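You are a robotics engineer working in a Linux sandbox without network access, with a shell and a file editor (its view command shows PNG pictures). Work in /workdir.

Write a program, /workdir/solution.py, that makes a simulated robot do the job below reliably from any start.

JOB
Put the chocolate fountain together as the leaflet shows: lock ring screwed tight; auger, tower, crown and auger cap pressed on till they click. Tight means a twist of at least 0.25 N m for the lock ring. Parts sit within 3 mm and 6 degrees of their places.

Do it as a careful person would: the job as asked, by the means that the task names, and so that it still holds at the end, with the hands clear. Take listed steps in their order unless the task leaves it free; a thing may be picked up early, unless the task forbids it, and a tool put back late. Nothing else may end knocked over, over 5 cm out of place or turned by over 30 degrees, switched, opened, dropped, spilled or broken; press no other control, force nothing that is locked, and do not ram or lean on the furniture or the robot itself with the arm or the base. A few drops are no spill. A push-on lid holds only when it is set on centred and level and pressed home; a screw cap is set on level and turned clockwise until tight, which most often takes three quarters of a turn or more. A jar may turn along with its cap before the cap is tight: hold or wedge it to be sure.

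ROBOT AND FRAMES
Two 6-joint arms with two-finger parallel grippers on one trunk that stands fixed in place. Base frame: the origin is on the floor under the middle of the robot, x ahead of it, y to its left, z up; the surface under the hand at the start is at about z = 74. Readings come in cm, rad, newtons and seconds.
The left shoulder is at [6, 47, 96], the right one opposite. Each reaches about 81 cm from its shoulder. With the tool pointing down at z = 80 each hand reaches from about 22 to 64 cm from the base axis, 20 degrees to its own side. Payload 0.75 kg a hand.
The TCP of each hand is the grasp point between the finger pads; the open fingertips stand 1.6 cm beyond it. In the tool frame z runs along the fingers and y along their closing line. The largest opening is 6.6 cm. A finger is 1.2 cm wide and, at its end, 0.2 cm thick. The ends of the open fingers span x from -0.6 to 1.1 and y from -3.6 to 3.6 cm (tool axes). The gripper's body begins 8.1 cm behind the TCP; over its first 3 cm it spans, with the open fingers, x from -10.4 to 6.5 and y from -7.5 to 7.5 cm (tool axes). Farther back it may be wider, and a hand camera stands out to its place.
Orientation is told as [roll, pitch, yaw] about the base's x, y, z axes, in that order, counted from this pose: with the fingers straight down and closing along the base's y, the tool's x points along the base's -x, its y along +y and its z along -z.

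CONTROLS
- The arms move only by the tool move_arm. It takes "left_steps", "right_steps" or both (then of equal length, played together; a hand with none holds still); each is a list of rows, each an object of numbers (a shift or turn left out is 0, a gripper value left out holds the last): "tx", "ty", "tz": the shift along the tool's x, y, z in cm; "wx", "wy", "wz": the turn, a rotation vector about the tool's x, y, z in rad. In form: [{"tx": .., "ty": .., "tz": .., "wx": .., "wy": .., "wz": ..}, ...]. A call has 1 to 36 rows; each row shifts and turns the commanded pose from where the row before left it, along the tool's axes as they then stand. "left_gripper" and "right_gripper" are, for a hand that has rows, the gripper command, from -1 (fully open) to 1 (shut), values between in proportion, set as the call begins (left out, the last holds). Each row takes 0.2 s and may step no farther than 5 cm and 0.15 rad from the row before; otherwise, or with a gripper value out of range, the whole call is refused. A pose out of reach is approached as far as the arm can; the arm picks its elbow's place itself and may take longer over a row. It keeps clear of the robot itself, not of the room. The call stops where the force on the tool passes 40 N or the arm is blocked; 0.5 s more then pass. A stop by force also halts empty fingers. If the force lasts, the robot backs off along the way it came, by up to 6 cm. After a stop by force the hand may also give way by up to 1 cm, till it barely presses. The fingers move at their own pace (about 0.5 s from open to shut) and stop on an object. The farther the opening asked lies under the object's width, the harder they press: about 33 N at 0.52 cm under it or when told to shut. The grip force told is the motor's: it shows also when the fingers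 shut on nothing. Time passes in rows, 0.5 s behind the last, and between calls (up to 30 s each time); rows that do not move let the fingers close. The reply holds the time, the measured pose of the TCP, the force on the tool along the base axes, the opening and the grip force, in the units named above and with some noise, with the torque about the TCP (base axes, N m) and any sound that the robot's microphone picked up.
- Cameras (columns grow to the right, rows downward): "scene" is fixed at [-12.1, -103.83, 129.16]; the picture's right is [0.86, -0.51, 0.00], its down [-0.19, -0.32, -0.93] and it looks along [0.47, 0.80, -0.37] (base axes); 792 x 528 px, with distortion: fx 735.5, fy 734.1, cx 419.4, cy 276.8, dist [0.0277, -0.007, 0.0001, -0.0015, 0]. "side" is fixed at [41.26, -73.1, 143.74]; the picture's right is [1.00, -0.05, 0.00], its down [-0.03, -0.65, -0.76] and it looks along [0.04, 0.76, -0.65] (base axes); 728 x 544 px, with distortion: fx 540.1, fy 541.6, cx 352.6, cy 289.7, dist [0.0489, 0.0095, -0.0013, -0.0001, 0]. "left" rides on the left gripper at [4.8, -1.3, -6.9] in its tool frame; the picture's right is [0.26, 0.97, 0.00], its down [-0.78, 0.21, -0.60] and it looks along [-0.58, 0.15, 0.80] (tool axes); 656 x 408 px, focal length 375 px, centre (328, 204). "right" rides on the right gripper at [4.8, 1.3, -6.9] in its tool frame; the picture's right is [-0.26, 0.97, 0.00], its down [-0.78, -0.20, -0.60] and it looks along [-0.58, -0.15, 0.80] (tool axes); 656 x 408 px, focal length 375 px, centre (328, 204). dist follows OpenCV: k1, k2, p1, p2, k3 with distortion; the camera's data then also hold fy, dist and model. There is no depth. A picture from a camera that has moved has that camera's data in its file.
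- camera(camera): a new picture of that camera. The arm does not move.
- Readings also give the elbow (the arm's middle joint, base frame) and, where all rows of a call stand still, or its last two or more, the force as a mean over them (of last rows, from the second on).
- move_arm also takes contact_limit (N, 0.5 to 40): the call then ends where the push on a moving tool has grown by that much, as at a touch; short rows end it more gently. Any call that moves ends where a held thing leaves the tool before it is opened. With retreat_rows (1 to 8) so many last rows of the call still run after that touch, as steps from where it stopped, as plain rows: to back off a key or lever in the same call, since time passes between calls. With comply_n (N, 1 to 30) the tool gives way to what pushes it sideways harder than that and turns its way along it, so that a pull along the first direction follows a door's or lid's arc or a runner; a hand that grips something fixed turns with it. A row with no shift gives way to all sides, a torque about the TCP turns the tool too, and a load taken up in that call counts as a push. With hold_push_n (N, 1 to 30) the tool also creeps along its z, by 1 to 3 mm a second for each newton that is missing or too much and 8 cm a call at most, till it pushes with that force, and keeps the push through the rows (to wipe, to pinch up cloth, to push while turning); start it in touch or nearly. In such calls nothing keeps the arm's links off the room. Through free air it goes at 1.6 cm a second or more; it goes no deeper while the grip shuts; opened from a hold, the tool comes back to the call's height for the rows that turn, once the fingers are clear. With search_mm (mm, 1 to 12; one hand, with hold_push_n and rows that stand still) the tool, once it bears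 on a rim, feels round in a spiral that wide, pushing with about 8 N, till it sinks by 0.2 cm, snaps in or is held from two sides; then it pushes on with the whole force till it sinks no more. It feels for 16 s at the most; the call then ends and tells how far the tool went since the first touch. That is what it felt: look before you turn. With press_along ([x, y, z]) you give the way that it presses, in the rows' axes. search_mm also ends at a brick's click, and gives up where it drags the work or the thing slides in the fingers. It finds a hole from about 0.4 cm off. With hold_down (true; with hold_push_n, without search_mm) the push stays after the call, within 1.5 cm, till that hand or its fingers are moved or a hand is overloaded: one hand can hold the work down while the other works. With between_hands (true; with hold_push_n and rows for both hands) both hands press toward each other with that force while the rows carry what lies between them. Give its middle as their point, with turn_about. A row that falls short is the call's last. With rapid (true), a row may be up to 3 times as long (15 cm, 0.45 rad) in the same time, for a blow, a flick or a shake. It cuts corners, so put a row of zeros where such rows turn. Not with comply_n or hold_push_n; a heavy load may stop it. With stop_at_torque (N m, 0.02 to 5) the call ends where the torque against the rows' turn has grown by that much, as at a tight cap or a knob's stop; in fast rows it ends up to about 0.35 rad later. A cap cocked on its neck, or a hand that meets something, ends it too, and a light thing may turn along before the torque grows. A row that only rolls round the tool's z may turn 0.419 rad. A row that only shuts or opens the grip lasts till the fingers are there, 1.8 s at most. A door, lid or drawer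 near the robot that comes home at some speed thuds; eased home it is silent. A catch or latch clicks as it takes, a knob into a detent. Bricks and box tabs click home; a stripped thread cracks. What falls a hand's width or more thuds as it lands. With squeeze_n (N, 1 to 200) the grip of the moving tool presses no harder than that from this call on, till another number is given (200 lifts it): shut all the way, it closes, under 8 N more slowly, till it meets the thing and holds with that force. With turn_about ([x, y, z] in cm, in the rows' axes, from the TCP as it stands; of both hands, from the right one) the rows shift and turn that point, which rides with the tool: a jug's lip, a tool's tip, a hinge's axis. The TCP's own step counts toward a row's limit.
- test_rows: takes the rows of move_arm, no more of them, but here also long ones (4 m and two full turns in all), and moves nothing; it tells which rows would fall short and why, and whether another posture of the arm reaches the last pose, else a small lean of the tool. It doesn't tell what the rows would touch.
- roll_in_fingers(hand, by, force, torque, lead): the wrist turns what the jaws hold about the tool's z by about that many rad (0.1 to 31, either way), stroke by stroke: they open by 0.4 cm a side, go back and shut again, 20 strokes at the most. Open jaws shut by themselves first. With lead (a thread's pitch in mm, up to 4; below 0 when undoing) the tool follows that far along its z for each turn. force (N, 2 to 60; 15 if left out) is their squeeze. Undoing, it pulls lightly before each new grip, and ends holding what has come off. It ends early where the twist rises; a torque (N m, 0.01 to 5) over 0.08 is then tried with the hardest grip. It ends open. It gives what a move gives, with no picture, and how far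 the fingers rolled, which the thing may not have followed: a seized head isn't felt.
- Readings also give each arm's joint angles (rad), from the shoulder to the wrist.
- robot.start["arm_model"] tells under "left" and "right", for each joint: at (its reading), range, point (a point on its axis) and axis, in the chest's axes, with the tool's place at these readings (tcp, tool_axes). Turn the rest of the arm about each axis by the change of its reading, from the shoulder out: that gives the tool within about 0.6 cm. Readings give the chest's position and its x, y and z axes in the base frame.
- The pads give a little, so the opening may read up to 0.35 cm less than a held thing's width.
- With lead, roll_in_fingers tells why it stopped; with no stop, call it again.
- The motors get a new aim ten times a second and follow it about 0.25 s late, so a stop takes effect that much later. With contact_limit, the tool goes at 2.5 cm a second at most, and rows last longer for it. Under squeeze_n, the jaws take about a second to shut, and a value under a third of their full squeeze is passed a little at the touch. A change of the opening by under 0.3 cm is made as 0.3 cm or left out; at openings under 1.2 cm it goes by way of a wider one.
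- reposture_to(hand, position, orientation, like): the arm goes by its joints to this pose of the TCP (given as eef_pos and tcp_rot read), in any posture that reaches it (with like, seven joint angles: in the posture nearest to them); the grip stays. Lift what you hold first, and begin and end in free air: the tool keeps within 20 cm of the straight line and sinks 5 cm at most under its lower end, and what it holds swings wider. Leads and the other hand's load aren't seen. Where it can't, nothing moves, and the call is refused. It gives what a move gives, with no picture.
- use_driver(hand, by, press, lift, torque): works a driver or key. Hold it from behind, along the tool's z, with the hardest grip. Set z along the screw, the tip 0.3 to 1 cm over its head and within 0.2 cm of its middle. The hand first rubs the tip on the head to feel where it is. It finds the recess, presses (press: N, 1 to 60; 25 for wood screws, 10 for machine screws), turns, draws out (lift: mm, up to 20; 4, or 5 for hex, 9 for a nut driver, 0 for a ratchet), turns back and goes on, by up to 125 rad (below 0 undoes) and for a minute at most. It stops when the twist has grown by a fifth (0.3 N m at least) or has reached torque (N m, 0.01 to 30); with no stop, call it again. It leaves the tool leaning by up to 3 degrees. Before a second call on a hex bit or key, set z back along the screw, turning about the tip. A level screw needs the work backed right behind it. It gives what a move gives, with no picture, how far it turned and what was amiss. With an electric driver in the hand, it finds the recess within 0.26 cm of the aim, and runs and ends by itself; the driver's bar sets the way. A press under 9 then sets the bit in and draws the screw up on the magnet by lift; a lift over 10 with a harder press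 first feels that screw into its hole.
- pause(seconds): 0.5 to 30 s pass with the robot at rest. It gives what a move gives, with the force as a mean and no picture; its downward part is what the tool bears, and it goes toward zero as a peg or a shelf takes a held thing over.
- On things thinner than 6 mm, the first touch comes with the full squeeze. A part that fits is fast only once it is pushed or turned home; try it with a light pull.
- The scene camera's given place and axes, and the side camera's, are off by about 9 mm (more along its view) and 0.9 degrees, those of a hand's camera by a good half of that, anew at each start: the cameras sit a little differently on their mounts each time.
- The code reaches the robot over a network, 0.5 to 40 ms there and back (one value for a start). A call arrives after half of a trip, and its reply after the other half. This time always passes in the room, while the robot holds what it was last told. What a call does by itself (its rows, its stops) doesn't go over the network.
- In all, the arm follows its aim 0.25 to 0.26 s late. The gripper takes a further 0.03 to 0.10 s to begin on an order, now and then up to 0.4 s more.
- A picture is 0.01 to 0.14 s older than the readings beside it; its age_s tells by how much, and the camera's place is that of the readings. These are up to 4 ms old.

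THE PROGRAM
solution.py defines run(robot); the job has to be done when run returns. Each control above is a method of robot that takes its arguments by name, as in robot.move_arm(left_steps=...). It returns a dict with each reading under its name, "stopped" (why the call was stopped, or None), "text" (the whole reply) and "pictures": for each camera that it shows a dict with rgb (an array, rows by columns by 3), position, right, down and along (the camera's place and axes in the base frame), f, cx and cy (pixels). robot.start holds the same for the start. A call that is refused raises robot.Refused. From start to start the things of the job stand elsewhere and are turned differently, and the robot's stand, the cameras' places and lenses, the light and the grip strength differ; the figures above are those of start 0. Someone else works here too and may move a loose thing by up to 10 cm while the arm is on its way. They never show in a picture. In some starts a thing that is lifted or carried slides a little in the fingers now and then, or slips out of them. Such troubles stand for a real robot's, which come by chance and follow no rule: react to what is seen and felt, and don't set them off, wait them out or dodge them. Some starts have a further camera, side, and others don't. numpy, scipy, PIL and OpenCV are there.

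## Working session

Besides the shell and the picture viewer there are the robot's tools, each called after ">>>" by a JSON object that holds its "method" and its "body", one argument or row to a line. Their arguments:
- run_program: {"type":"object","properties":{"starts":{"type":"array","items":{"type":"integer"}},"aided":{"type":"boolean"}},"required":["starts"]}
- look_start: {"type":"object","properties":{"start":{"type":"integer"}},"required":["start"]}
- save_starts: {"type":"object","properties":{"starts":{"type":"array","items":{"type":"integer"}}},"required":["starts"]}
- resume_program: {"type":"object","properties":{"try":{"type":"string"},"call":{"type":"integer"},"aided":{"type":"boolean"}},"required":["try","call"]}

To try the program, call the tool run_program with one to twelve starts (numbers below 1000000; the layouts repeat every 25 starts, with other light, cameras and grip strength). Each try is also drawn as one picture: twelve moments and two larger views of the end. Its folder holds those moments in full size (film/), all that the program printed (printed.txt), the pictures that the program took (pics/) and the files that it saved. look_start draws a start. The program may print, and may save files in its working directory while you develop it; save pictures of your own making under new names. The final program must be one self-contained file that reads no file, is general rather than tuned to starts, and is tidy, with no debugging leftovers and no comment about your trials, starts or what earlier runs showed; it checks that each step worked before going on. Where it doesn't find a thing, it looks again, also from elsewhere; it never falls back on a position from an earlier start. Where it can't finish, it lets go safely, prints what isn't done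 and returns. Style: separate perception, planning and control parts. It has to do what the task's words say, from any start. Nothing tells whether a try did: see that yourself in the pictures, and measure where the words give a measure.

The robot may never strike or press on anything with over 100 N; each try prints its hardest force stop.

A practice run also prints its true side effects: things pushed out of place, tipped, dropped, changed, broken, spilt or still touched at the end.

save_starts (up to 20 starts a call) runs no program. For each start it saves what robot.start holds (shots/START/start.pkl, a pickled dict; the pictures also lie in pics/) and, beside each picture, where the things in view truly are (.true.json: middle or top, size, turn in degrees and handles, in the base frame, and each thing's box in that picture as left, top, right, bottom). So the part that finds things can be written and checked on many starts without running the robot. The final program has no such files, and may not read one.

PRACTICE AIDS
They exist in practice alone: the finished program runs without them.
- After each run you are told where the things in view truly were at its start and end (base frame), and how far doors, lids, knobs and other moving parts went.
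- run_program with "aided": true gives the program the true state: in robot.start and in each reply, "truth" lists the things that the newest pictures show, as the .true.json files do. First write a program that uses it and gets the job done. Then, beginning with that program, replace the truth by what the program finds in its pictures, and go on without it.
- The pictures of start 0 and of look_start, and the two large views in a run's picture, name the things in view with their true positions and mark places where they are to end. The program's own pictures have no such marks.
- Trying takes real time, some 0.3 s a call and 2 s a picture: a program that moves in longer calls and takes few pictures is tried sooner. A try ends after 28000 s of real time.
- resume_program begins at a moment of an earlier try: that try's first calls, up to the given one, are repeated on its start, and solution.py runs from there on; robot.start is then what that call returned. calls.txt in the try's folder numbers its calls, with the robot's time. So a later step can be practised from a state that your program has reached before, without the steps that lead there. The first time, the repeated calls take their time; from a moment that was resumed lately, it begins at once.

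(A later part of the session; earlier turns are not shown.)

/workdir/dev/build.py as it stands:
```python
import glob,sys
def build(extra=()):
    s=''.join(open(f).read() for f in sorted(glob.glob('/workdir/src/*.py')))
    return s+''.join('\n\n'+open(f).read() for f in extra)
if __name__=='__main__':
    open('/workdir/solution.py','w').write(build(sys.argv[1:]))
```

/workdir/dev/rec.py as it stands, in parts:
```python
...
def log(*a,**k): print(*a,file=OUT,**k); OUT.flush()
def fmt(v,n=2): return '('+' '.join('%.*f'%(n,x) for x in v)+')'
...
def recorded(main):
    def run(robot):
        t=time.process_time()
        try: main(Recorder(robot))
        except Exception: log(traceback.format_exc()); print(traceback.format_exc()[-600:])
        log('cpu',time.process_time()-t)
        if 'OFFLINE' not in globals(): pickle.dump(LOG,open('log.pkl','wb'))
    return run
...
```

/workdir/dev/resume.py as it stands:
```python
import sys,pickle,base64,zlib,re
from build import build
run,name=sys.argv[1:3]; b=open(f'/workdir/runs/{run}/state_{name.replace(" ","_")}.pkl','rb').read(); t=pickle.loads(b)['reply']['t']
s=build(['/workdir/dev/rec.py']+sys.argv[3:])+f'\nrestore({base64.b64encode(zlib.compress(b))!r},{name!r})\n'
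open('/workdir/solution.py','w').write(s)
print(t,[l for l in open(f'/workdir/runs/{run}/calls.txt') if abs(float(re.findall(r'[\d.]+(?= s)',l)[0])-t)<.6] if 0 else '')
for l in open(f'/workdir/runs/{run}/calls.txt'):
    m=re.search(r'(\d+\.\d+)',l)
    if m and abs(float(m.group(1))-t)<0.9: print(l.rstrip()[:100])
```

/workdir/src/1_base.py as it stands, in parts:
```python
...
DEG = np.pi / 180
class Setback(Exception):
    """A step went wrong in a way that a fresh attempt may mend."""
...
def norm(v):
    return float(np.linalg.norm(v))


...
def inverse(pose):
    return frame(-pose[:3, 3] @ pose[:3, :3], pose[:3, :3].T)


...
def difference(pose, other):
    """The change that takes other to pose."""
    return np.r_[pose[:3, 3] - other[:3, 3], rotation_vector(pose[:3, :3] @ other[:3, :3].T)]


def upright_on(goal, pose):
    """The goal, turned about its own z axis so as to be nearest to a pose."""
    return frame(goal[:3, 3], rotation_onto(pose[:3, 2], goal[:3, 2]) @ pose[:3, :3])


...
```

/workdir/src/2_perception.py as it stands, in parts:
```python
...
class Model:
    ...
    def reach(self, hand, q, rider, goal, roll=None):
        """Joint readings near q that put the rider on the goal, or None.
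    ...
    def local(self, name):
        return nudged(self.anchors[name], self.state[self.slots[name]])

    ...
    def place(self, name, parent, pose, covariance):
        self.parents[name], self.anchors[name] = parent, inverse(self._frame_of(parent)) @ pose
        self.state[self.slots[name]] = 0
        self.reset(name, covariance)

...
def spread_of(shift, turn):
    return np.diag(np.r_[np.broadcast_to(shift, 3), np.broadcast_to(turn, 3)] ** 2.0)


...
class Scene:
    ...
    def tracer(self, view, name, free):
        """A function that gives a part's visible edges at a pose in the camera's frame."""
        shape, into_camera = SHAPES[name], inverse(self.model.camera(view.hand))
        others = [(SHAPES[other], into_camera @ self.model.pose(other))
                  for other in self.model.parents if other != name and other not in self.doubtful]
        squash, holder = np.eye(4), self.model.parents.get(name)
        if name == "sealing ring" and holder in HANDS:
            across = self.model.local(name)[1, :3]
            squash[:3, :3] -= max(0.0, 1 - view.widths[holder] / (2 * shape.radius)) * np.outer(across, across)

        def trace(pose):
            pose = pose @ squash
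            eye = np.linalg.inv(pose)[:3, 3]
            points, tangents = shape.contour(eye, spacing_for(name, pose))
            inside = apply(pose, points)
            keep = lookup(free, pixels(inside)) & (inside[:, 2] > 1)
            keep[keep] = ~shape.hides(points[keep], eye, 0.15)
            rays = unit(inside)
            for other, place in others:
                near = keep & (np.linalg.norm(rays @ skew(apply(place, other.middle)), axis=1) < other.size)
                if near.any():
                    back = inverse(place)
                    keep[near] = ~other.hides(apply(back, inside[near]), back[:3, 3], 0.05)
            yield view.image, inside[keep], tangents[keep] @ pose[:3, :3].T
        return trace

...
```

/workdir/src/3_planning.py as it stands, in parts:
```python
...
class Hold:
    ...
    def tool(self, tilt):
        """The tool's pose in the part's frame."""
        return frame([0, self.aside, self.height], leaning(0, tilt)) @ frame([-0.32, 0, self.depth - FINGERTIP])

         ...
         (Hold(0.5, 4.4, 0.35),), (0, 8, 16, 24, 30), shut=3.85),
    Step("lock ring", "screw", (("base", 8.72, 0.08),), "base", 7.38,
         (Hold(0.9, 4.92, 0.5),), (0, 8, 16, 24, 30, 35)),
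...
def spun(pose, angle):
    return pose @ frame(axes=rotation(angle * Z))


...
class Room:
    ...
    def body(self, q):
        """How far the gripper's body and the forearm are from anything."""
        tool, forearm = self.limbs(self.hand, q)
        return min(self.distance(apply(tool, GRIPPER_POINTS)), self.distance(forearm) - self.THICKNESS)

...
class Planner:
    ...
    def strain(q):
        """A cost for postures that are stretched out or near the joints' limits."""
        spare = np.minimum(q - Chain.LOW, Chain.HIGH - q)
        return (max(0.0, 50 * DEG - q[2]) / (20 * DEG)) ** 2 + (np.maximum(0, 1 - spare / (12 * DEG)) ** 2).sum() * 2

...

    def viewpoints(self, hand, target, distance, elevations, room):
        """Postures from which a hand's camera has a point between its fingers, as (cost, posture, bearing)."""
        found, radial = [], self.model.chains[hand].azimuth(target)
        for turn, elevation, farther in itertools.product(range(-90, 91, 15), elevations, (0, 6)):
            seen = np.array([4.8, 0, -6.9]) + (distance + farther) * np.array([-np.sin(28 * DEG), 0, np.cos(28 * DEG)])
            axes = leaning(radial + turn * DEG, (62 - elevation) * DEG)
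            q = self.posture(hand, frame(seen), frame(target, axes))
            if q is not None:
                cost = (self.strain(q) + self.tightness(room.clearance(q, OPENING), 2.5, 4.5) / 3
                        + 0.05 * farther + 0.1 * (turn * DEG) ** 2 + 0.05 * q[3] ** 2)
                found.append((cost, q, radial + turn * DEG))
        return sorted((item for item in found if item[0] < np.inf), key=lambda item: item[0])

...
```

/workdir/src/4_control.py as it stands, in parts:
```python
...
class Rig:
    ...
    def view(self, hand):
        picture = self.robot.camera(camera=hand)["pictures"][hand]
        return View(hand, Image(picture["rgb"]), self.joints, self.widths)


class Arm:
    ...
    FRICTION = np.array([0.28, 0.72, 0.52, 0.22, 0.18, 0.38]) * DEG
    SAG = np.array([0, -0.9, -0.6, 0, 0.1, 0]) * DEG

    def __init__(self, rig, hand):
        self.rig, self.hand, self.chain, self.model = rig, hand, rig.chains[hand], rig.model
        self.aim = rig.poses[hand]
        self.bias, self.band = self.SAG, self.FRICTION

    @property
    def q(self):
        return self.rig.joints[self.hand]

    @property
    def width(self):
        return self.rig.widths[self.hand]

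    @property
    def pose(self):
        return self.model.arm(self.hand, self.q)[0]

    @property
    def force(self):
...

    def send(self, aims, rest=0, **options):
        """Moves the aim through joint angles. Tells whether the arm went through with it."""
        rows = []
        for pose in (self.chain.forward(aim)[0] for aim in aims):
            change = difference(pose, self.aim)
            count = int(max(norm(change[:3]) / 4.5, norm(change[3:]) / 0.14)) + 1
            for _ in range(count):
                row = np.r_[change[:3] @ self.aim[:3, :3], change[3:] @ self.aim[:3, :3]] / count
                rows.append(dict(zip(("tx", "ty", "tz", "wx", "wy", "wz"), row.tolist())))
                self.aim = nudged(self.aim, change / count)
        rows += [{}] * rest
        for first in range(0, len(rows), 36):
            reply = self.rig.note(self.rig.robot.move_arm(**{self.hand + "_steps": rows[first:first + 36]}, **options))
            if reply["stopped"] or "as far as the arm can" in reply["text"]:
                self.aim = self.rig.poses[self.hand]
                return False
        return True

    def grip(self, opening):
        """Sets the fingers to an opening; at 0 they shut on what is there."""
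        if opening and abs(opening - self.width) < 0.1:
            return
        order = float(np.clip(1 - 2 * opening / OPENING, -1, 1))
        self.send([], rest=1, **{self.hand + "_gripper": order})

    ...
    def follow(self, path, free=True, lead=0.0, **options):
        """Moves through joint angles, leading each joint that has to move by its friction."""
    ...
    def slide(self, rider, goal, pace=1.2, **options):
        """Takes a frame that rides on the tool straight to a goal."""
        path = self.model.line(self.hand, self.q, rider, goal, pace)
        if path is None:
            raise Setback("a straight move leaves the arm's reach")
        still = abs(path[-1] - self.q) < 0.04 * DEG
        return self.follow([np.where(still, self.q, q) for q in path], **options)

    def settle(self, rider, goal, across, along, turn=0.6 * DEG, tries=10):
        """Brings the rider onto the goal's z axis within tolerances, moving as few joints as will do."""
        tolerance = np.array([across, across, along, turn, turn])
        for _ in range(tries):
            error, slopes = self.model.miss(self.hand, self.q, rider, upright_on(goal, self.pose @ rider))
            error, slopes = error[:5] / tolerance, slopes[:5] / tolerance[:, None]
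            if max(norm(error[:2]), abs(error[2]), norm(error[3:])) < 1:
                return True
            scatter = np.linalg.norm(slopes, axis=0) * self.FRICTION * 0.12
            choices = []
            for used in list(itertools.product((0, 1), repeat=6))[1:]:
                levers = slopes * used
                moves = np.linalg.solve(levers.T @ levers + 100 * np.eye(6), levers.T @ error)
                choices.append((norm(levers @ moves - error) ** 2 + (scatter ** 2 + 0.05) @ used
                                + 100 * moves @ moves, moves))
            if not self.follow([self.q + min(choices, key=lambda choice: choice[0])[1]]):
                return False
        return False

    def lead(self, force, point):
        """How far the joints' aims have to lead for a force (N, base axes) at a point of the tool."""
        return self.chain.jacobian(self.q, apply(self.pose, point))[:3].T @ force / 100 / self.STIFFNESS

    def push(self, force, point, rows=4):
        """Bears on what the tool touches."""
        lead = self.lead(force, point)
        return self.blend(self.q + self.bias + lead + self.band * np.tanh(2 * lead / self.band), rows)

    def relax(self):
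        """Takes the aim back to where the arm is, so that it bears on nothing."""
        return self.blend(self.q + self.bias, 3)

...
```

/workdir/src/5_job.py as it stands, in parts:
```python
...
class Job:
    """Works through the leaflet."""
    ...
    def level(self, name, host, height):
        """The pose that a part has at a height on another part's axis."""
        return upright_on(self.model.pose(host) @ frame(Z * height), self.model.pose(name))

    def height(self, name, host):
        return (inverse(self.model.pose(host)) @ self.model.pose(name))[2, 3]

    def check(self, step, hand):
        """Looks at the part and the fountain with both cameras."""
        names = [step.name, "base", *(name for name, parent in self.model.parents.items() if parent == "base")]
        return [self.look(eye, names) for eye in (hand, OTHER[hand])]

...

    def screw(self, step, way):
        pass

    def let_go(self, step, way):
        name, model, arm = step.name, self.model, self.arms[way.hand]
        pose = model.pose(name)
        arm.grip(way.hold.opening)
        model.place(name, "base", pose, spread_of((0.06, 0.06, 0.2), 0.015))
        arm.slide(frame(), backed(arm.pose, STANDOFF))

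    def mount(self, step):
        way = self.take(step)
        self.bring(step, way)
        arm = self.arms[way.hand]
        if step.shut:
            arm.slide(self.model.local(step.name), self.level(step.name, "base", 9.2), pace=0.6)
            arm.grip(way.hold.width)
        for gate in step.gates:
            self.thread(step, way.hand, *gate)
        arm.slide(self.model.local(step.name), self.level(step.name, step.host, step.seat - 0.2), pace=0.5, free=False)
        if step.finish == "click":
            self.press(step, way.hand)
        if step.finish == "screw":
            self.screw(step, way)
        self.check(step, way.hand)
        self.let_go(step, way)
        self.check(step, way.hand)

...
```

```bash
cd /workdir; grep -B7 "== thread seal" runs/013_start0/log.txt | cut -c1-140; python - <<'EOF'
s=open('src/3_planning.py').read()
s=s.replace('''    def viewpoints(self, hand''','''    def arc(self, hand, q, rider, goal, way, room):
        """Postures that turn the rider about the goal's axis, one way, as far as the arm comfortably can."""
        path = [q]
        for angle in np.arange(1, 30) * 7 * DEG:
            q = self.model.reach(hand, q, rider, spun(goal, way * angle))
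            if (q is None or abs(q - path[-1]).max() > 20 * DEG or room.body(q) < min(0.6, room.body(path[-1]) - 0.05)
                    or self.strain(q) > max(1.0, self.strain(path[-1]))):
                break
            path.append(q)
        return path[1:]

    def viewpoints(self, hand''')
s=s.replace('(("base", 8.72, 0.08),), "base", 7.38','(("base", 8.72, 0.1),), "base", 7.38')
open('src/3_planning.py','w').write(s)
s=open('src/4_control.py').read()
s=s.replace('''        for _ in range(tries):
            error, slopes''','''        for attempt in range(tries):
            error, slopes''').replace("norm(error[3:])) < 1:","norm(error[3:])) < 1 + 0.15 * attempt:")
s=s.replace('''    def send(self, aims''','''    @property
    def twist(self):
        """The torque that resists a clockwise turn about the vertical."""
        return self.rig.reply[self.hand + "_wrist_torque"][2]

    def send(self, aims''')
open('src/4_control.py','w').write(s)
s=open('src/5_job.py').read()
s=s.replace('''    def screw(self, step, way):
        pass
''','''    def screw(self, step, way):
        """Turns the lock ring down stroke by stroke until it is tight."""
        name, hand, model, arm = step.name, way.hand, self.model, self.arms[way.hand]
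        room = self.room(hand)
        for _ in range(30):
            rider, goal = model.local(name), self.level(name, "base", self.height(name, "base"))
            stroke = self.planner.arc(hand, arm.q, rider, goal, -1, room)
            if stroke:
                arm.push(-4 * Z, rider[:3, 3], rows=2)
                if not arm.follow(stroke, free=False, lead=arm.lead(-4 * Z, rider[:3, 3]), stop_at_torque=0.3):
                    if self.tighten(step, way):
                        return
                arm.relax()
            self.check(step, hand)
            rider, goal = model.local(name), self.level(name, "base", self.height(name, "base"))
            arm.grip(way.hold.width + 1.3)
            back = self.planner.arc(hand, arm.q, inverse(way.hold.tool(way.tilt)), goal, 1, room)
            arm.follow(back)
            arm.settle(inverse(way.hold.tool(way.tilt)), goal, 0.12, 0.12, 1 * DEG, 4)
            arm.grip(0)
            model.place(name, hand, upright_on(goal, arm.pose @ rider), spread_of(0.05, 0.01))
        raise Setback("the lock ring does not get tight")
''')
open('src/5_job.py','w').write(s)
EOF
cd dev; cat > x2.py <<'EOF'
def tighten(job,step,way):
    m=job.model; arm=job.arms[way.hand]; name=step.name
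    job.check(step,way.hand)
    rider=m.local(name); goal=job.level(name,'base',job.height(name,'base')); q0=arm.q; p0=arm.pose
    for a in np.arange(3,40,3):
        q=m.reach(way.hand,q0,rider,spun(goal,-a*DEG))
        arm.send([q+arm.bias+arm.lead(-Z*4,rider[:3,3])])
        log('    aim',a,'turned %.1f'%np.degrees(difference(arm.pose,p0)[5]),fmt(job.rig.reply[way.hand+'_wrist_torque']))
        if a%9==0: job.check(step,way.hand)
        if arm.twist>0.8: break
    arm.relax(); return True
Job.tighten=tighten
run=recorded(run)
EOF
python resume.py 013_start0 "lock ring" x2.py
```

```text
  #30 t=120.1 move l1 (46.58 5.26 87.49) F(-0 1 -1) T0.09 w 3.87 1.8
  #31 t=120.8 move l1 (46.59 5.29 87.48) F(3 -3 -3) T0.01 w 3.87 1.4
  #32 t=121.5 move l1 (46.62 5.25 87.57) F(7 -7 -2) T-0.10 w 3.87 1.4
  #33 t=122.4 move l1 (46.39 5.30 87.18) F(4 -4 -0) T-0.06 w 3.87 1.1
  #34 t=123.1 move l1 (46.52 5.29 87.77) F(5 -5 -3) T0.02 w 3.87 1.8
    settled True (-0.06 -0.01 -0.34) (-0.0 0.5) q (45 35 78 5 42 -5)
  #35 t=125.0 move l4 (46.45 5.27 85.34) F(-1 1 2) T0.03 w 4.37 32.8
== thread sealing ring left base 8.72 0.14
136.9 
145 136.9 s move_arm
146 136.9 s camera
147 137.1 s camera
```

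```bash
cd /workdir; python - <<'EOF'
s=open('src/5_job.py').read()
s=s.replace('''        if step.shut:
            arm.slide(self.model.local(step.name), self.level(step.name, "base", 9.2), pace=0.6)
            arm.grip(way.hold.width)
''','')
open('src/5_job.py','w').write(s)
s=open('src/2_perception.py').read()
s=s.replace("1 - view.widths[holder] / (2 * shape.radius)","0.98 - view.widths[holder] / (2 * shape.radius)")
open('src/2_perception.py','w').write(s)
EOF
cd dev; python resume.py 013_start0 "lock ring" x2.py >/dev/null
```

```text
(no output)
```

>>> {"method": "resume_program", "body": {
  "try": "013_start0",
  "call": 147,
  "aided": true
}}

```text
start 0: the program ran to its end; ended at 294 s after 118 calls; force stops 0; side effects: none; picture: runs/014_start0/film.png
truly, at the start (base frame, cm): fountain base middle [46.5, 5.0, 79.0], turned -90.0 degrees; fountain basin middle [39.7, 26.5, 76.0], turned -85.0 degrees; sealing ring middle [65.2, 22.1, 74.4], turned 129.0 degrees; large tier middle [36.8, -15.9, 75.8], turned 98.0 degrees; medium tier middle [52.9, -12.1, 75.5], turned -83.0 degrees; small tier middle [33.9, -33.1, 75.3], turned -45.0 degrees; lock ring middle [47.6, 48.0, 74.7], turned -170.0 degrees; auger middle [61.3, 36.9, 82.8], turned 74.0 degrees; fountain tower middle [46.5, -34.2, 76.2], turned -166.0 degrees; fountain crown middle [65.4, -32.5, 75.3], turned -178.0 degrees; auger cap middle [53.7, 20.4, 74.9], turned 37.0 degrees; auger block middle [61.3, 36.9, 74.9], turned -106.0 degrees
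truly, at the end (base frame, cm): fountain base middle [47.5, 6.1, 79.0], turned -125.0 degrees; fountain basin middle [47.4, 6.1, 82.2], turned -136.0 degrees; sealing ring middle [47.6, 6.1, 81.0], turned 62.0 degrees; large tier middle [36.8, -15.9, 75.8], turned 98.0 degrees; medium tier middle [52.9, -12.1, 75.5], turned -83.0 degrees; small tier middle [33.9, -33.1, 75.3], turned -45.0 degrees; lock ring middle [47.5, 6.1, 82.1], turned 101.0 degrees; auger middle [61.3, 36.9, 82.8], turned 74.0 degrees; fountain tower middle [46.5, -34.2, 76.2], turned -166.0 degrees; fountain crown middle [65.4, -32.5, 75.3], turned -178.0 degrees; auger cap middle [53.7, 20.4, 74.9], turned 37.0 degrees; fountain leaflet middle [73.8, -5.9, 87.3], turned -85.0 degrees; auger block middle [61.3, 36.9, 74.9], turned -106.0 degrees; basket slat middle [43.5, -45.7, 76.4], turned 0.0 degrees; basket slat middle [43.5, -48.9, 76.4], turned 0.0 degrees; slat block middle [43.5, -50.5, 74.9], turned -90.0 degrees
                 ~^^^^^^^^^^^
  File "solution.py", line 1721, in g
    r=f(s,*a,**k)
  File "solution.py", line 1721, in g
    r=f(s,*a,**k)
  File "solution.py", line 1671, in mount
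    self.let_go(step, way)
    ~~~~~~~~~~~^^^^^^^^^^^
  File "solution.py", line 1721, in g
    r=f(s,*a,**k)
  File "solution.py", line 1657, in let_go
    arm.slide(frame(), backed(arm.pose, STANDOFF))
    ~~~~~~~~~^^^^^^^^^^^^^^^^^^^^^^^^^^^^^^^^^^^^^
  File "solution.py", line 1438, in slide
    raise Setback("a straight move leaves the arm's reach")
<run_path>.Setback: a straight move leaves the arm's reach
```

```bash
cd /workdir/runs/014_start0; sed -n '/== screw/,/Traceback/p' log.txt | grep -v " P[0-9]" | grep -v "move l1 .*w 6\.[12]" | cut -c1-210
```

```text
== screw lock ring
  #41 t=175.2 move l2 (46.60 4.91 84.16) F(-0 0 8) T-0.01 w 4.82 32.9
  #42 t=180.9 move l15 (46.29 4.91 84.20) F(-9 9 4) T0.14 w 4.82 33.2
  #43 t=182.1 move l3 (46.30 4.91 84.20) F(11 -11 1) T-0.10 w 4.82 33.4
    > lock ring mid(0.02 -0.00 7.93) foot(0.02 -0.01) lean(0.1 0.2) TRUE(0.0 0.0 7.9) tilt 0 yaw 38.0 baseyaw -90.0
  #47 t=189.8 move l29 (46.81 5.38 84.17) F(-10 10 1) T-0.05 w 6.23 0.0
    settled False (0.01 0.03 -0.02) (-0.2 0.1) q (48 59 36 -6 87 100)
  #52 t=194.4 move l1 (46.50 5.19 84.03) F(8 -10 3) T0.02 w 4.82 33.0
  #53 t=195.4 move l2 (46.48 5.20 84.03) F(-2 4 6) T0.02 w 4.82 32.8
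  #54 t=201.8 move l29 (46.25 4.89 84.10) F(-10 8 3) T0.14 w 4.82 32.8
  #55 t=202.9 move l3 (46.26 4.89 84.11) F(9 -7 3) T-0.14 w 4.82 33.6
    > lock ring mid(0.01 -0.00 7.82) foot(0.01 -0.00) lean(0.3 -0.1) TRUE(0.0 0.0 7.8) tilt 0 yaw -164.0 baseyaw -90.0
  #59 t=210.7 move l29 (46.42 5.28 84.02) F(-10 11 1) T-0.06 w 6.23 0.0
    settled True (0.02 0.05 -0.08) (0.5 -0.2) q (48 58 38 -6 85 100)
  #61 t=212.9 move l1 (46.48 5.18 84.06) F(-11 12 -0) T0.00 w 4.82 33.2
  #62 t=213.9 move l2 (46.49 5.18 84.04) F(2 -3 11) T0.06 w 4.82 32.7
  #63 t=220.2 move l29 (46.30 4.88 84.09) F(-8 8 6) T0.14 w 4.82 32.9
  #64 t=221.4 move l3 (46.30 4.89 84.10) F(-5 6 -0) T-0.04 w 4.82 33.2
    > lock ring mid(0.00 -0.00 7.71) foot(-0.00 0.00) lean(0.3 -0.1) TRUE(0.0 0.0 7.7) tilt 0 yaw -6.0 baseyaw -90.0
  #68 t=229.4 move l29 (46.43 5.12 83.44) F(2 -2 1) T-0.06 w 6.23 0.0
    settled True (-0.04 -0.07 -0.13) (-0.4 0.3) q (48 59 36 -6 87 100)
  #70 t=231.6 move l1 (46.53 5.22 84.05) F(-8 9 0) T0.03 w 4.82 33.2
  #71 t=232.6 move l2 (46.55 5.21 84.03) F(9 -7 9) T0.08 w 4.82 33.1
  #72 t=238.9 move l29 (46.22 4.86 84.11) F(-10 9 4) T0.14 w 4.82 33.0
  #73 t=240.1 move l3 (46.23 4.86 84.11) F(4 -3 3) T-0.08 w 4.82 32.6
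    > lock ring mid(0.01 -0.00 7.59) foot(0.01 -0.00) lean(0.2 -0.2) TRUE(0.0 0.0 7.6) tilt 0 yaw 152.0 baseyaw -90.0
  #77 t=247.9 move l29 (46.49 5.20 83.55) F(-8 10 0) T-0.03 w 6.23 0.1
    settled True (0.03 0.14 -0.08) (0.1 -0.4) q (48 59 36 -5 86 100)
  #80 t=250.9 move l1 (46.51 5.17 83.73) F(-11 12 0) T-0.02 w 4.82 33.1
  #81 t=251.9 move l2 (46.51 5.16 83.71) F(-7 8 5) T-0.06 w 4.82 33.0
  #82 t=260.6 move l29 (46.24 4.87 83.81) F(-8 7 3) T0.17 w 4.82 33.0
  #83 t=261.8 move l3 (46.25 4.87 83.81) F(12 -12 2) T-0.09 w 4.82 32.8
    > lock ring mid(-0.01 -0.00 7.48) foot(-0.01 -0.00) lean(0.1 -0.1) TRUE(0.0 0.0 7.5) tilt 0 yaw -51.0 baseyaw -90.0
  #87 t=269.6 move l29 (46.21 5.27 83.60) F(-9 9 0) T-0.10 w 6.23 0.0
    settled True (0.02 -0.13 0.01) (-0.0 0.2) q (48 58 38 -6 84 98)
  #89 t=271.8 move l1 (46.50 5.19 83.63) F(10 -11 4) T0.04 w 4.82 33.4
  #90 t=272.8 move l2 (46.49 5.18 83.62) F(-5 6 8) T-0.03 w 4.82 32.7
  #91 t=280.1 move l28 (46.37 4.77 83.68) F(8 -5 4) T-0.64 w 4.82 32.9 stopped in row 26 (left hand): the torque grew by the amount asked; the commanded pose is now the measured one
    > lock ring mid(0.01 -0.02 7.38) foot(0.00 -0.01) lean(0.2 -0.1) TRUE(0.0 0.0 7.4) tilt 0 yaw 135.0 baseyaw -91.0
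  #94 t=281.3 move l1 (46.26 4.74 83.71) F(12 -14 -1) T0.23 w 4.82 32.9
    aim 3 turned -0.8 (0.22 0.58 0.23)
  #95 t=282.0 move l1 (46.13 4.91 83.70) F(-12 8 -8) T0.17 w 4.82 33.1
    aim 6 turned -4.5 (-0.57 -0.35 0.17)
  #96 t=282.8 move l1 (46.08 4.99 83.69) F(-7 5 -4) T0.49 w 4.82 32.8
    aim 9 turned -6.5 (-0.02 -0.01 0.49)
    > lock ring mid(0.01 -0.01 7.39) foot(0.01 -0.00) lean(-0.3 -0.5) TRUE(0.0 0.0 7.4) tilt 0 yaw 128.0 baseyaw -97.0
  #99 t=284.0 move l1 (46.34 5.17 83.71) F(-11 11 -8) T0.16 w 4.82 33.4
    aim 12 turned -10.0 (-0.48 -0.32 0.16)
  #100 t=284.8 move l1 (46.52 5.29 83.71) F(-11 10 -7) T0.23 w 4.82 32.9
    aim 15 turned -12.5 (-0.43 -0.34 0.23)
  #101 t=285.6 move l1 (46.76 5.46 83.71) F(-10 11 -7) T0.25 w 4.82 32.9
    aim 18 turned -15.3 (-0.48 -0.50 0.25)
    > lock ring mid(0.02 -0.02 7.40) foot(0.03 -0.01) lean(-0.4 -0.6) TRUE(0.0 -0.1 7.4) tilt 0 yaw 119.0 baseyaw -106.0
  #104 t=286.7 move l1 (46.97 5.61 83.71) F(-10 12 -8) T0.27 w 4.82 33.3
    aim 21 turned -17.9 (-0.58 -0.39 0.27)
  #105 t=287.5 move l1 (47.03 5.66 83.71) F(-11 12 -8) T0.39 w 4.82 33.1
    aim 24 turned -20.5 (-0.43 -0.36 0.39)
  #106 t=288.2 move l1 (47.14 5.73 83.72) F(-11 12 -8) T0.33 w 4.82 32.9
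    aim 27 turned -23.7 (-0.52 -0.40 0.33)
    > lock ring mid(0.00 -0.04 7.40) foot(0.01 -0.03) lean(-0.5 -0.6) TRUE(-0.1 0.0 7.4) tilt 0 yaw 111.0 baseyaw -114.0
  #109 t=289.4 move l1 (47.15 5.77 83.71) F(-10 12 -9) T0.36 w 4.82 33.3
    aim 30 turned -26.5 (-0.44 -0.35 0.36)
  #110 t=290.1 move l1 (47.14 5.83 83.72) F(-10 12 -8) T0.35 w 4.82 32.7
    aim 33 turned -29.6 (-0.47 -0.31 0.35)
  #111 t=290.9 move l1 (47.22 5.86 83.71) F(-10 13 -8) T0.33 w 4.82 32.7
    aim 36 turned -32.5 (-0.50 -0.36 0.33)
    > lock ring mid(-0.02 -0.16 7.43) foot(-0.01 -0.15) lean(-0.3 -0.5) TRUE(0.0 0.0 7.4) tilt 0 yaw 102.0 baseyaw -123.0
  #114 t=292.0 move l1 (47.28 5.92 83.73) F(-9 12 -9) T0.35 w 4.82 32.9
    aim 39 turned -35.4 (-0.58 -0.25 0.35)
  #115 t=293.3 move l3 (47.23 5.94 83.68) F(2 -3 -5) T-0.17 w 4.82 33.5
    > lock ring mid(0.03 -0.03 7.39) foot(0.03 -0.03) lean(-0.3 -0.5) TRUE(0.0 0.0 7.4) tilt 0 yaw 101.0 baseyaw -125.0
== let_go lock ring
  #118 t=294.4 move l1 (47.33 5.89 84.09) F(10 -9 -1) T-0.08 w 6.61 0.1
Traceback (most recent call last):
```

```bash
cd /workdir; ls; ls dev src runs; wc -l src/*.py; cat src/1_base.py
```

```text
dev
pics
runs
shots
solution.py
src
start0
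dev:
_sol.py
a1.py
a2.py
build.py
bundle.pkl
bundle.py
colstat.py
data.py
e1.py
e2.py
e3.py
e4.py
e5.py
fingerfit.py
fingers.pkl
kin1.py
kin2.py
kit.py
ov0.png
ov1.png
ov2.py
ov3.py
overview.py
p1.py
pics.py
rec.py
resume.py
s1.py
sheet.py
t1.py
t2.py
t3.py
t4.py
tools.py
v.png
v2.png
v3.png
vis.py
x1.py
x2.py
x3.py

runs:
003_start0
004_start0
005_start0
005_start2
005_start25
006_start0
007_start0
008_start0
008_start1
008_start10
008_start11
008_start13
008_start2
008_start3
008_start4
008_start5
008_start6
008_start7
008_start8
009_start0
009_start1
009_start2
009_start3
010_start0
011_start0
012_start0
013_start0
014_start0

src:
1_base.py
2_perception.py
3_planning.py
4_control.py
5_job.py
  360 src/1_base.py
  667 src/2_perception.py
  283 src/3_planning.py
  166 src/4_control.py
  205 src/5_job.py
 1681 total
"""Puts the chocolate fountain together with two arms.

Perception  fits the parts' outlines to the hand cameras' pictures. One Kalman filter holds
            the parts' poses and the errors of both arms, which it learns along the way.
Planning    picks grasps, viewpoints and paths that are in reach and clear of everything.
Control     moves the soft arms joint by joint against their friction, and presses.
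Job         goes through the leaflet's steps and checks each before it begins the next.

Lengths are in cm, angles in rad, and poses are 4 x 4 matrices in the base frame.
"""
import heapq
import itertools
from dataclasses import dataclass

import cv2
import numpy as np
from scipy.ndimage import distance_transform_edt, grey_closing, grey_opening
from scipy.spatial import cKDTree
from scipy.spatial.transform import Rotation

TABLE = 74.0
HANDS = ("left", "right")
SIDE = {"left": 1.0, "right": -1.0}
OTHER = {"left": "right", "right": "left"}
X, Y, Z = np.eye(3)
DOWNWARD = np.diag([-1.0, 1.0, -1.0])
DEG = np.pi / 180


class Setback(Exception):
    """A step went wrong in a way that a fresh attempt may mend."""


# ======================================================================================
# Geometry
# ======================================================================================

def norm(v):
    return float(np.linalg.norm(v))


def unit(v):
    return np.asarray(v, float) / np.linalg.norm(v, axis=-1, keepdims=True)


def skew(v):
    return np.array([[0, -v[2], v[1]], [v[2], 0, -v[0]], [-v[1], v[0], 0]])


def rotation(vector):
    return cv2.Rodrigues(np.asarray(vector, float))[0]


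def rotation_vector(matrix):
    return Rotation.from_matrix(matrix).as_rotvec()


def rotation_onto(a, b):
    """The smallest rotation that takes direction a to direction b."""
    axis = skew(a) @ b
    if norm(axis) < 1e-9:
        return np.eye(3) if a @ b > 0 else rotation(np.pi * unit(skew(a) @ [0.6, 0.8, 0.1]))
    return rotation(unit(axis) * np.arctan2(norm(axis), a @ b))


def frame(position=(0, 0, 0), axes=np.eye(3)):
    pose = np.eye(4)
    pose[:3, :3], pose[:3, 3] = axes, position
    return pose


def inverse(pose):
    return frame(-pose[:3, 3] @ pose[:3, :3], pose[:3, :3].T)


def apply(pose, points):
    return np.asarray(points) @ pose[:3, :3].T + pose[:3, 3]


def shifted(pose, shift):
    return frame(pose[:3, 3] + shift, pose[:3, :3])


def nudged(pose, change):
    """The pose shifted by change[:3] and turned about its own origin by change[3:]."""
    return frame(pose[:3, 3] + change[:3], rotation(change[3:]) @ pose[:3, :3])


def difference(pose, other):
    """The change that takes other to pose."""
    return np.r_[pose[:3, 3] - other[:3, 3], rotation_vector(pose[:3, :3] @ other[:3, :3].T)]


def upright_on(goal, pose):
    """The goal, turned about its own z axis so as to be nearest to a pose."""
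    return frame(goal[:3, 3], rotation_onto(pose[:3, 2], goal[:3, 2]) @ pose[:3, :3])


def leaning(azimuth, tilt):
    """Tool axes that lean from straight down toward an azimuth, the hand camera underneath."""
    return rotation(azimuth * Z) @ rotation(-tilt * Y) @ DOWNWARD


def circles(outline, count):
    """Points on the circles that (radius, height) pairs sweep about the z axis."""
    angle = np.arange(count) * 2 * np.pi / count
    return np.array([(r * np.cos(a), r * np.sin(a), z) for r, z in outline for a in angle])


# ======================================================================================
# The parts
# ======================================================================================

class Shape:
    """A turned part. Its outline runs clockwise as (radius, height, shows as a crease)."""

    CELL = 0.1
    PHASES = (0.0,)

    def __init__(self, colour, outline, bulk=0.0):
        outline = np.array(outline, float)
        self.colour, self.bulk = colour, bulk
        self.corners, self.creases = outline[:, :2], outline[:, 2] > 0
        self.sides = np.roll(self.corners, -1, 0) - self.corners
        self.normals = unit(self.sides[:, ::-1] * [-1, 1])
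        self.radius, self.height = self.corners.max(0)
        self.middle = Z * self.height / 2
        self.size = np.hypot(self.radius, self.height / 2)
        skin = np.array([corner + side * u for corner, side in zip(self.corners, self.sides)
                         for u in np.arange(0, 1, 1.5 / max(norm(side), 1.5))])
        self.surface = circles(skin + [bulk, 0], int(6 + 2 * self.radius))
        areas = np.cumsum(np.linalg.norm(self.sides, axis=1) * (self.corners[:, 0] + self.sides[:, 0] / 2))
        side, u = np.divmod(np.interp(np.arange(0.5, 80) / 80, np.r_[0, areas / areas[-1]], range(len(areas) + 1)), 1)
        side, angle = side.astype(int), np.arange(80) * 2.4
        r, z = (self.corners[side] + u[:, None] * self.sides[side] - 0.12 * self.normals[side]).T
        self.inside = np.c_[r * np.cos(angle), r * np.sin(angle), z]
        self.hull = circles(cv2.convexHull(self.corners.astype(np.float32))[:, 0] + [bulk, 0], 16)
        solid = np.ones((450, 220), np.uint8)
        cv2.fillPoly(solid, [np.round((self.corners + [0, 12]) / self.CELL).astype(np.int32)], 0)
        self.distances = distance_transform_edt(solid) * self.CELL - bulk

    def distance(self, points):
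        """Distance from points in the part's frame to the part."""
        column = np.minimum(np.hypot(points[:, 0], points[:, 1]) / self.CELL + 0.5, 219)
        row = np.clip((points[:, 2] + 12) / self.CELL + 0.5, 0, 449)
        return self.distances[row.astype(int), column.astype(int)]

    def contour(self, eye, spacing):
        """Points and tangents of the silhouettes and creases that face an eye."""
        reach, azimuth = np.hypot(eye[0], eye[1]) + 1e-9, np.arctan2(eye[1], eye[0])
        rows = []
        for i, (r, z) in enumerate(self.corners):
            before, after = self.normals[i - 1], self.normals[i]
            if r > 0:
                angle = np.linspace(0, 2 * np.pi, max(12, int(2 * np.pi * r / spacing)), endpoint=False)
                first, second = (n[0] * (reach * np.cos(angle) - r) + n[1] * (eye[2] - z) > 0
                                 for n in (before, after))
                convex = before[0] * after[1] < before[1] * after[0]
                keep = ((first != second) & convex) | (first & second & self.creases[i])
                rows += [(r, z, a, 0, 0, 1) for a in angle[keep]]
            grazing = (after[0] * r - after[1] * (eye[2] - z)) / (max(after[0], 1e-9) * reach)
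            if after[0] > 0.05 and abs(grazing) < 1:
                count = int(norm(self.sides[i]) / spacing)
                rows += [(*(self.corners[i] + self.sides[i] * (k + 0.5) / count),
                          sign * np.arccos(grazing), after[1], -after[0], 0)
                         for k in range(count) for sign in (1, -1)]
        r, z, angle, outward, upward, around = np.array(rows).reshape(-1, 6).T
        cos, sin = np.cos(angle + azimuth), np.sin(angle + azimuth)
        return (np.c_[r * cos, r * sin, z],
                np.c_[outward * cos - around * sin, outward * sin + around * cos, upward])

    def hides(self, points, eye, skip):
        """Whether the part lies between each point and the eye, all in its frame."""
        length = np.linalg.norm(eye - points, axis=1, keepdims=True)
        ray = (eye - points) / length
        nr, nz = self.normals.T
        level = (self.normals * self.corners).sum(1)
        start, rate = level - nz * points[:, 2:], -nz * ray[:, 2:]
        a = nr ** 2 * (ray[:, :2] ** 2).sum(1)[:, None] - rate ** 2
        b = nr ** 2 * (ray[:, :2] * points[:, :2]).sum(1)[:, None] - start * rate
        c = nr ** 2 * (points[:, :2] ** 2).sum(1)[:, None] - start ** 2
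        root = np.sqrt(np.maximum(b * b - a * c, 0))
        hidden = np.zeros(len(points), bool)
        for sign in (1, -1):
            t = (sign * root - b) / np.where(abs(a) < 1e-12, 1e-12, a)
            r = np.hypot(points[:, :1] + t * ray[:, :1], points[:, 1:2] + t * ray[:, 1:2])
            z = points[:, 2:] + t * ray[:, 2:]
            along = ((r - self.corners[:, 0]) * self.sides[:, 0]
                     + (z - self.corners[:, 1]) * self.sides[:, 1]) / (self.sides ** 2).sum(1)
            hidden |= ((t > skip) & (t < length) & (along >= 0) & (along <= 1)
                       & (abs(nr * r + nz * z - level) < 1e-4)).any(1)
        return hidden


class Auger(Shape):
    """A shaft with a right-handed flight. How it is turned about its axis is tried out at each sight."""

    PHASES = np.arange(6) * np.pi / 3
    SHAFT, RIM, PITCH, THICKNESS, SPAN = 0.42, 0.95, 1.755, 0.12, (1.8, 14.1)

    def contour(self, eye, spacing):
        points, tangents = super().contour(eye, spacing)
        slope = self.PITCH / (2 * np.pi)
        angle = np.arange(*np.divide(self.SPAN, slope), 1.5 * spacing / self.RIM)
        outward = np.c_[np.cos(angle), np.sin(angle), 0 * angle]
        rim, onward = self.RIM * outward + slope * angle[:, None] * Z, np.cross(Z, outward) * self.RIM + slope * Z
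        upper = (((eye - rim) * outward).sum(1) > 0) != (((eye - rim) * np.cross(outward, onward)).sum(1) > 0)
        rim[:, 2] += self.THICKNESS * (upper - 0.5)
        aside = abs(rim @ unit(np.cross(Z, eye) + 1e-9)) > self.SHAFT + 0.05
        return np.vstack([points, rim[aside]]), np.vstack([tangents, unit(onward[aside])])

    def hides(self, points, eye, skip):
        path = points[:, None] + unit(eye - points)[:, None] * np.arange(0.25, 3.5, 0.2)[:, None]
        turns = np.floor(path[..., 2] / self.PITCH - np.unwrap(np.arctan2(path[..., 1], path[..., 0])) / (2 * np.pi))
        within = ((np.hypot(path[..., 0], path[..., 1]) < self.RIM)
                  & (path[..., 2] > self.SPAN[0]) & (path[..., 2] < self.SPAN[1]))
        crossing = (turns[:, 1:] != turns[:, :-1]) & within[:, 1:] & within[:, :-1]
        return super().hides(points, eye, skip) | crossing.any(1)


def tier(bore, collar, height, dome):
    return Shape("steel", [(bore, dome[0][1] - 0.25, 1), (bore, height, 1), (collar, height, 1),
                           (collar, dome[0][1], 1), *[(r, z, 0) for r, z in dome[1:]],
                           (dome[0][0], 0, 1), (dome[0][0] - 0.3, 0, 0)])


SHAPES = {
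    "base": Shape("maroon", [(0, 8.7, 0), (0.5, 8.7, 0), (0.5, 9.89, 1), (0.62, 10, 0), (0.97, 10, 1),
                             (1.07, 9.88, 1), (1.07, 8.72, 1), (1.42, 8.72, 0), (1.48, 8.59, 0),
                             (1.48, 6.17, 1), (5.38, 6.17, 1), (5.38, 5.85, 0), (6.45, 5.53, 0),
                             (6.84, 5.07, 0), (6.98, 4.17, 0), (7.4, 0.52, 0), (7.25, 0, 0), (0, 0, 0)]),
    "basin": Shape("steel", [(1.57, 0, 1), (1.57, 0.41, 1), (5.5, 0.41, 1), (8.53, 2.6, 1),
                             (8.53, 4, 1), (8.8, 4, 1), (8.8, 2.39, 1), (5.52, 0, 1)]),
    "large tier": tier(2.14, 2.51, 3.5, [(6.81, 2.37), (3.3, 2.24), (4.2, 2.0), (5.3, 1.6), (6.2, 0.92)]),
    "medium tier": tier(1.82, 2.19, 3.1, [(5.36, 1.97), (2.8, 1.88), (3.4, 1.7), (4.2, 1.34), (4.92, 0.75)]),
    "small tier": tier(1.5, 1.86, 2.7, [(4.02, 1.6), (2.25, 1.53), (2.7, 1.37), (3.25, 1.06), (3.72, 0.6)]),
    "tower": Shape("steel", [(1.13, 0, 1), (1.13, 13.5, 1), (1.45, 13.46, 1), (1.45, 10.83, 1),
                             (1.76, 10.82, 1), (1.76, 7.54, 1), (2.08, 7.53, 1), (2.08, 4.06, 1),
                             (2.42, 4.05, 1), (2.42, 0, 1)]),
    "crown": Shape("gold", [(1.52, 0, 1), (1.52, 0.96, 0), (1.14, 0.96, 1), (1.14, 1.32, 1), (2.44, 1.82, 1),
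                            (2.44, 2.6, 1), (2.68, 2.6, 1), (2.68, 1.7, 1), (1.8, 1.15, 1), (1.8, 0, 1)]),
    "lock ring": Shape("black", [(1.53, 0, 1), (1.53, 1.4, 1), (2.46, 1.4, 1), (2.46, 0, 1)]),
    "sealing ring": Shape("red", [(1.6, 0, 1), (1.6, 0.8, 1), (2.27, 0.8, 1), (2.27, 0, 1)]),
    "auger cap": Shape("black", [(0, 1.8, 0), (0.99, 1.8, 0), (1.15, 1.69, 0), (1.21, 1.55, 0),
                                 (1.21, 0, 1), (0, 0, 0)]),
    "block": Shape("gold", [(0, 1.8, 0), (3, 1.8, 0), (3, 0, 0), (0, 0, 0)], bulk=1.2),
    "auger": Auger("steel", [(0, 16.6, 0), (0.38, 16.6, 0), (0.38, 14.3, 0), (0.42, 14.25, 0),
                             (0.42, 0, 0), (0, 0, 0)], bulk=0.55),
}


# ======================================================================================
# The robot's build
# ======================================================================================

FOCAL, CENTRE, PICTURE = 375.1, np.array([327.5, 203.5]), (408, 656)
OPENING = 6.6
FINGERTIP = 1.6
FINGER_EDGES = np.array([[(-1.94, 0.485, -3.27), (-0.16, -0.012, 1.59)],
                         [(-0.16, -0.01, 1.59), (0.8, -0.015, 1.59)],
                         [(0.805, 0.206, 1.59), (1.583, 1.887, -2.27)]])
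FINGER = np.array([[(-0.16, 0, 1.6), (0.8, 0, 1.6), (0.8, 0.2, 1.6), (-0.16, 0.2, 1.6)],
                   [(-2.6, 0.6, -5), (3.2, 0.6, -5), (2.9, 3.0, -5), (-2.0, 3.0, -5)]])


def slab(x, y, z):
    return np.array([[(x[0], y[0], level), (x[1], y[0], level), (x[1], y[1], level), (x[0], y[1], level)]
                     for level in z], float)


GRIPPER = [slab((-2.6, 3.0), (-6.3, 6.3), (-5, -8)), slab((-2.8, 2.8), (-7.5, 7.5), (-8, -11.3)),
           slab((4.0, 6.5), (-2.6, 2.6), (-6.2, -9.5)), slab((-11, -6), (-2.6, 2.6), (-9.5, -13.6)),
           slab((-6, 3.2), (-3, 3), (-11.3, -14.5)), slab((-3, 3), (-3.2, 3.2), (-14.5, -22))]


def fingers(width):
    return [FINGER * [1, side, 1] + side * Y * width / 2 for side in (1, -1)]


def shell(solid, spacing):
    """Points that cover a solid given as two facing quadrilaterals."""
    def steps(a, b):
        return np.linspace(0, 1, int(norm(a - b) / spacing) + 2)
    points = []
    for u in steps(solid[0, 0], solid[1, 0]):
        a, b, c, d = solid[0] + u * (solid[1] - solid[0])
        points += [a + v * (b - a) + w * (d - a + v * (a - b + c - d))
                   for v in steps(a, b) for w in steps(a, d) if {u, v, w} & {0, 1}]
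    return np.array(points)


GRIPPER_POINTS = np.vstack([shell(solid, 2.6) for solid in GRIPPER])
FINGER_POINTS = shell(FINGER, 1.3)


def nominal_mount(hand):
    """The hand camera's pose in the tool's frame, as drawn."""
    along = unit([-0.577, 0.1528 * SIDE[hand], 0.8023])
    right = unit([0.256 * SIDE[hand], 0.9667, 0])
    return frame([4.8, -1.3 * SIDE[hand], -6.9], np.array([right, np.cross(along, right), along]).T)


class Chain:
    """Kinematics of one arm."""

    UPPER_ARM, FOREARM, HAND = np.array([5.955, 0, 30.0]), 30.0, 19.97
    LOW = np.array([-3.054, -1.815, 0.22, -3.054, -1.83, -3.054])
    HIGH = np.array([3.054, 1.22, 3.1, 3.054, 2.19, 3.054])
    FLANGE = rotation(np.pi / 2 * Y)

    def __init__(self, hand, start):
        self.side = SIDE[hand]
        self.shoulder = np.add(start["chest position"], start["arm_model"][hand]["point"][1])

    def forward(self, q):
        """The tool's pose, and each joint's place and axis."""
        waist = rotation(-self.side * q[0] * Z)
        elbow = self.shoulder + waist @ rotation(q[1] * Y) @ self.UPPER_ARM
        forearm = waist @ rotation((q[1] + q[2] - np.pi / 2) * Y) @ rotation(-self.side * q[3] * X)
        wrist = elbow + forearm[:, 0] * self.FOREARM
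        hand = forearm @ rotation(q[4] * Y) @ rotation(-self.side * q[5] * X)
        places = np.array([self.shoulder, self.shoulder, elbow, elbow, wrist, wrist])
        axes = np.array([-self.side * Z, waist[:, 1], waist[:, 1], -self.side * forearm[:, 0],
                         forearm[:, 1], -self.side * hand[:, 0]])
        return frame(wrist + hand[:, 0] * self.HAND, hand @ self.FLANGE), places, axes

    def jacobian(self, q, point=None):
        pose, places, axes = self.forward(q)
        point = pose[:3, 3] if point is None else point
        return np.vstack([np.cross(axes, point - places).T, axes.T])

    def solutions(self, pose):
        """The joint angles that give a pose, for either way of bending the wrist."""
        wrist = pose[:3, 3] - pose[:3, 2] * self.HAND - self.shoulder
        upper, offset = norm(self.UPPER_ARM), np.arctan2(self.UPPER_ARM[0], self.UPPER_ARM[2])
        cos = (wrist @ wrist - upper ** 2 - self.FOREARM ** 2) / (2 * upper * self.FOREARM)
        if abs(cos) > 1:
            return []
        azimuth, bend = np.arctan2(wrist[1], wrist[0]), np.arccos(cos)
        lift = (np.pi / 2 - np.arctan2(wrist[2], norm(wrist[:2])) - offset
                - np.arctan2(self.FOREARM * np.sin(bend), upper + self.FOREARM * cos))
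        forearm = rotation(azimuth * Z) @ rotation((lift + bend + offset - np.pi / 2) * Y)
        m = forearm.T @ pose[:3, :3] @ self.FLANGE.T
        return [np.array([-self.side * azimuth, lift, bend + offset,
                          -self.side * np.arctan2(s * m[1, 0], -s * m[2, 0]),
                          s * np.arccos(np.clip(m[0, 0], -1, 1)),
                          -self.side * np.arctan2(s * m[0, 1], s * m[0, 2])]) for s in (1, -1)]

    def refined(self, q, pose):
        """Rounded joint readings, made to agree with the finer reading of the tool's pose."""
        scale = np.array([1, 1, 1, 20, 20, 20])
        for _ in range(2):
            jacobian = self.jacobian(q) * scale[:, None]
            error = difference(pose, self.forward(q)[0]) * scale
            q = q + np.linalg.solve(jacobian.T @ jacobian + np.eye(6), jacobian.T @ error)
        return q

    def azimuth(self, point):
        return np.arctan2(point[1] - self.shoulder[1], point[0] - self.shoulder[0])
```

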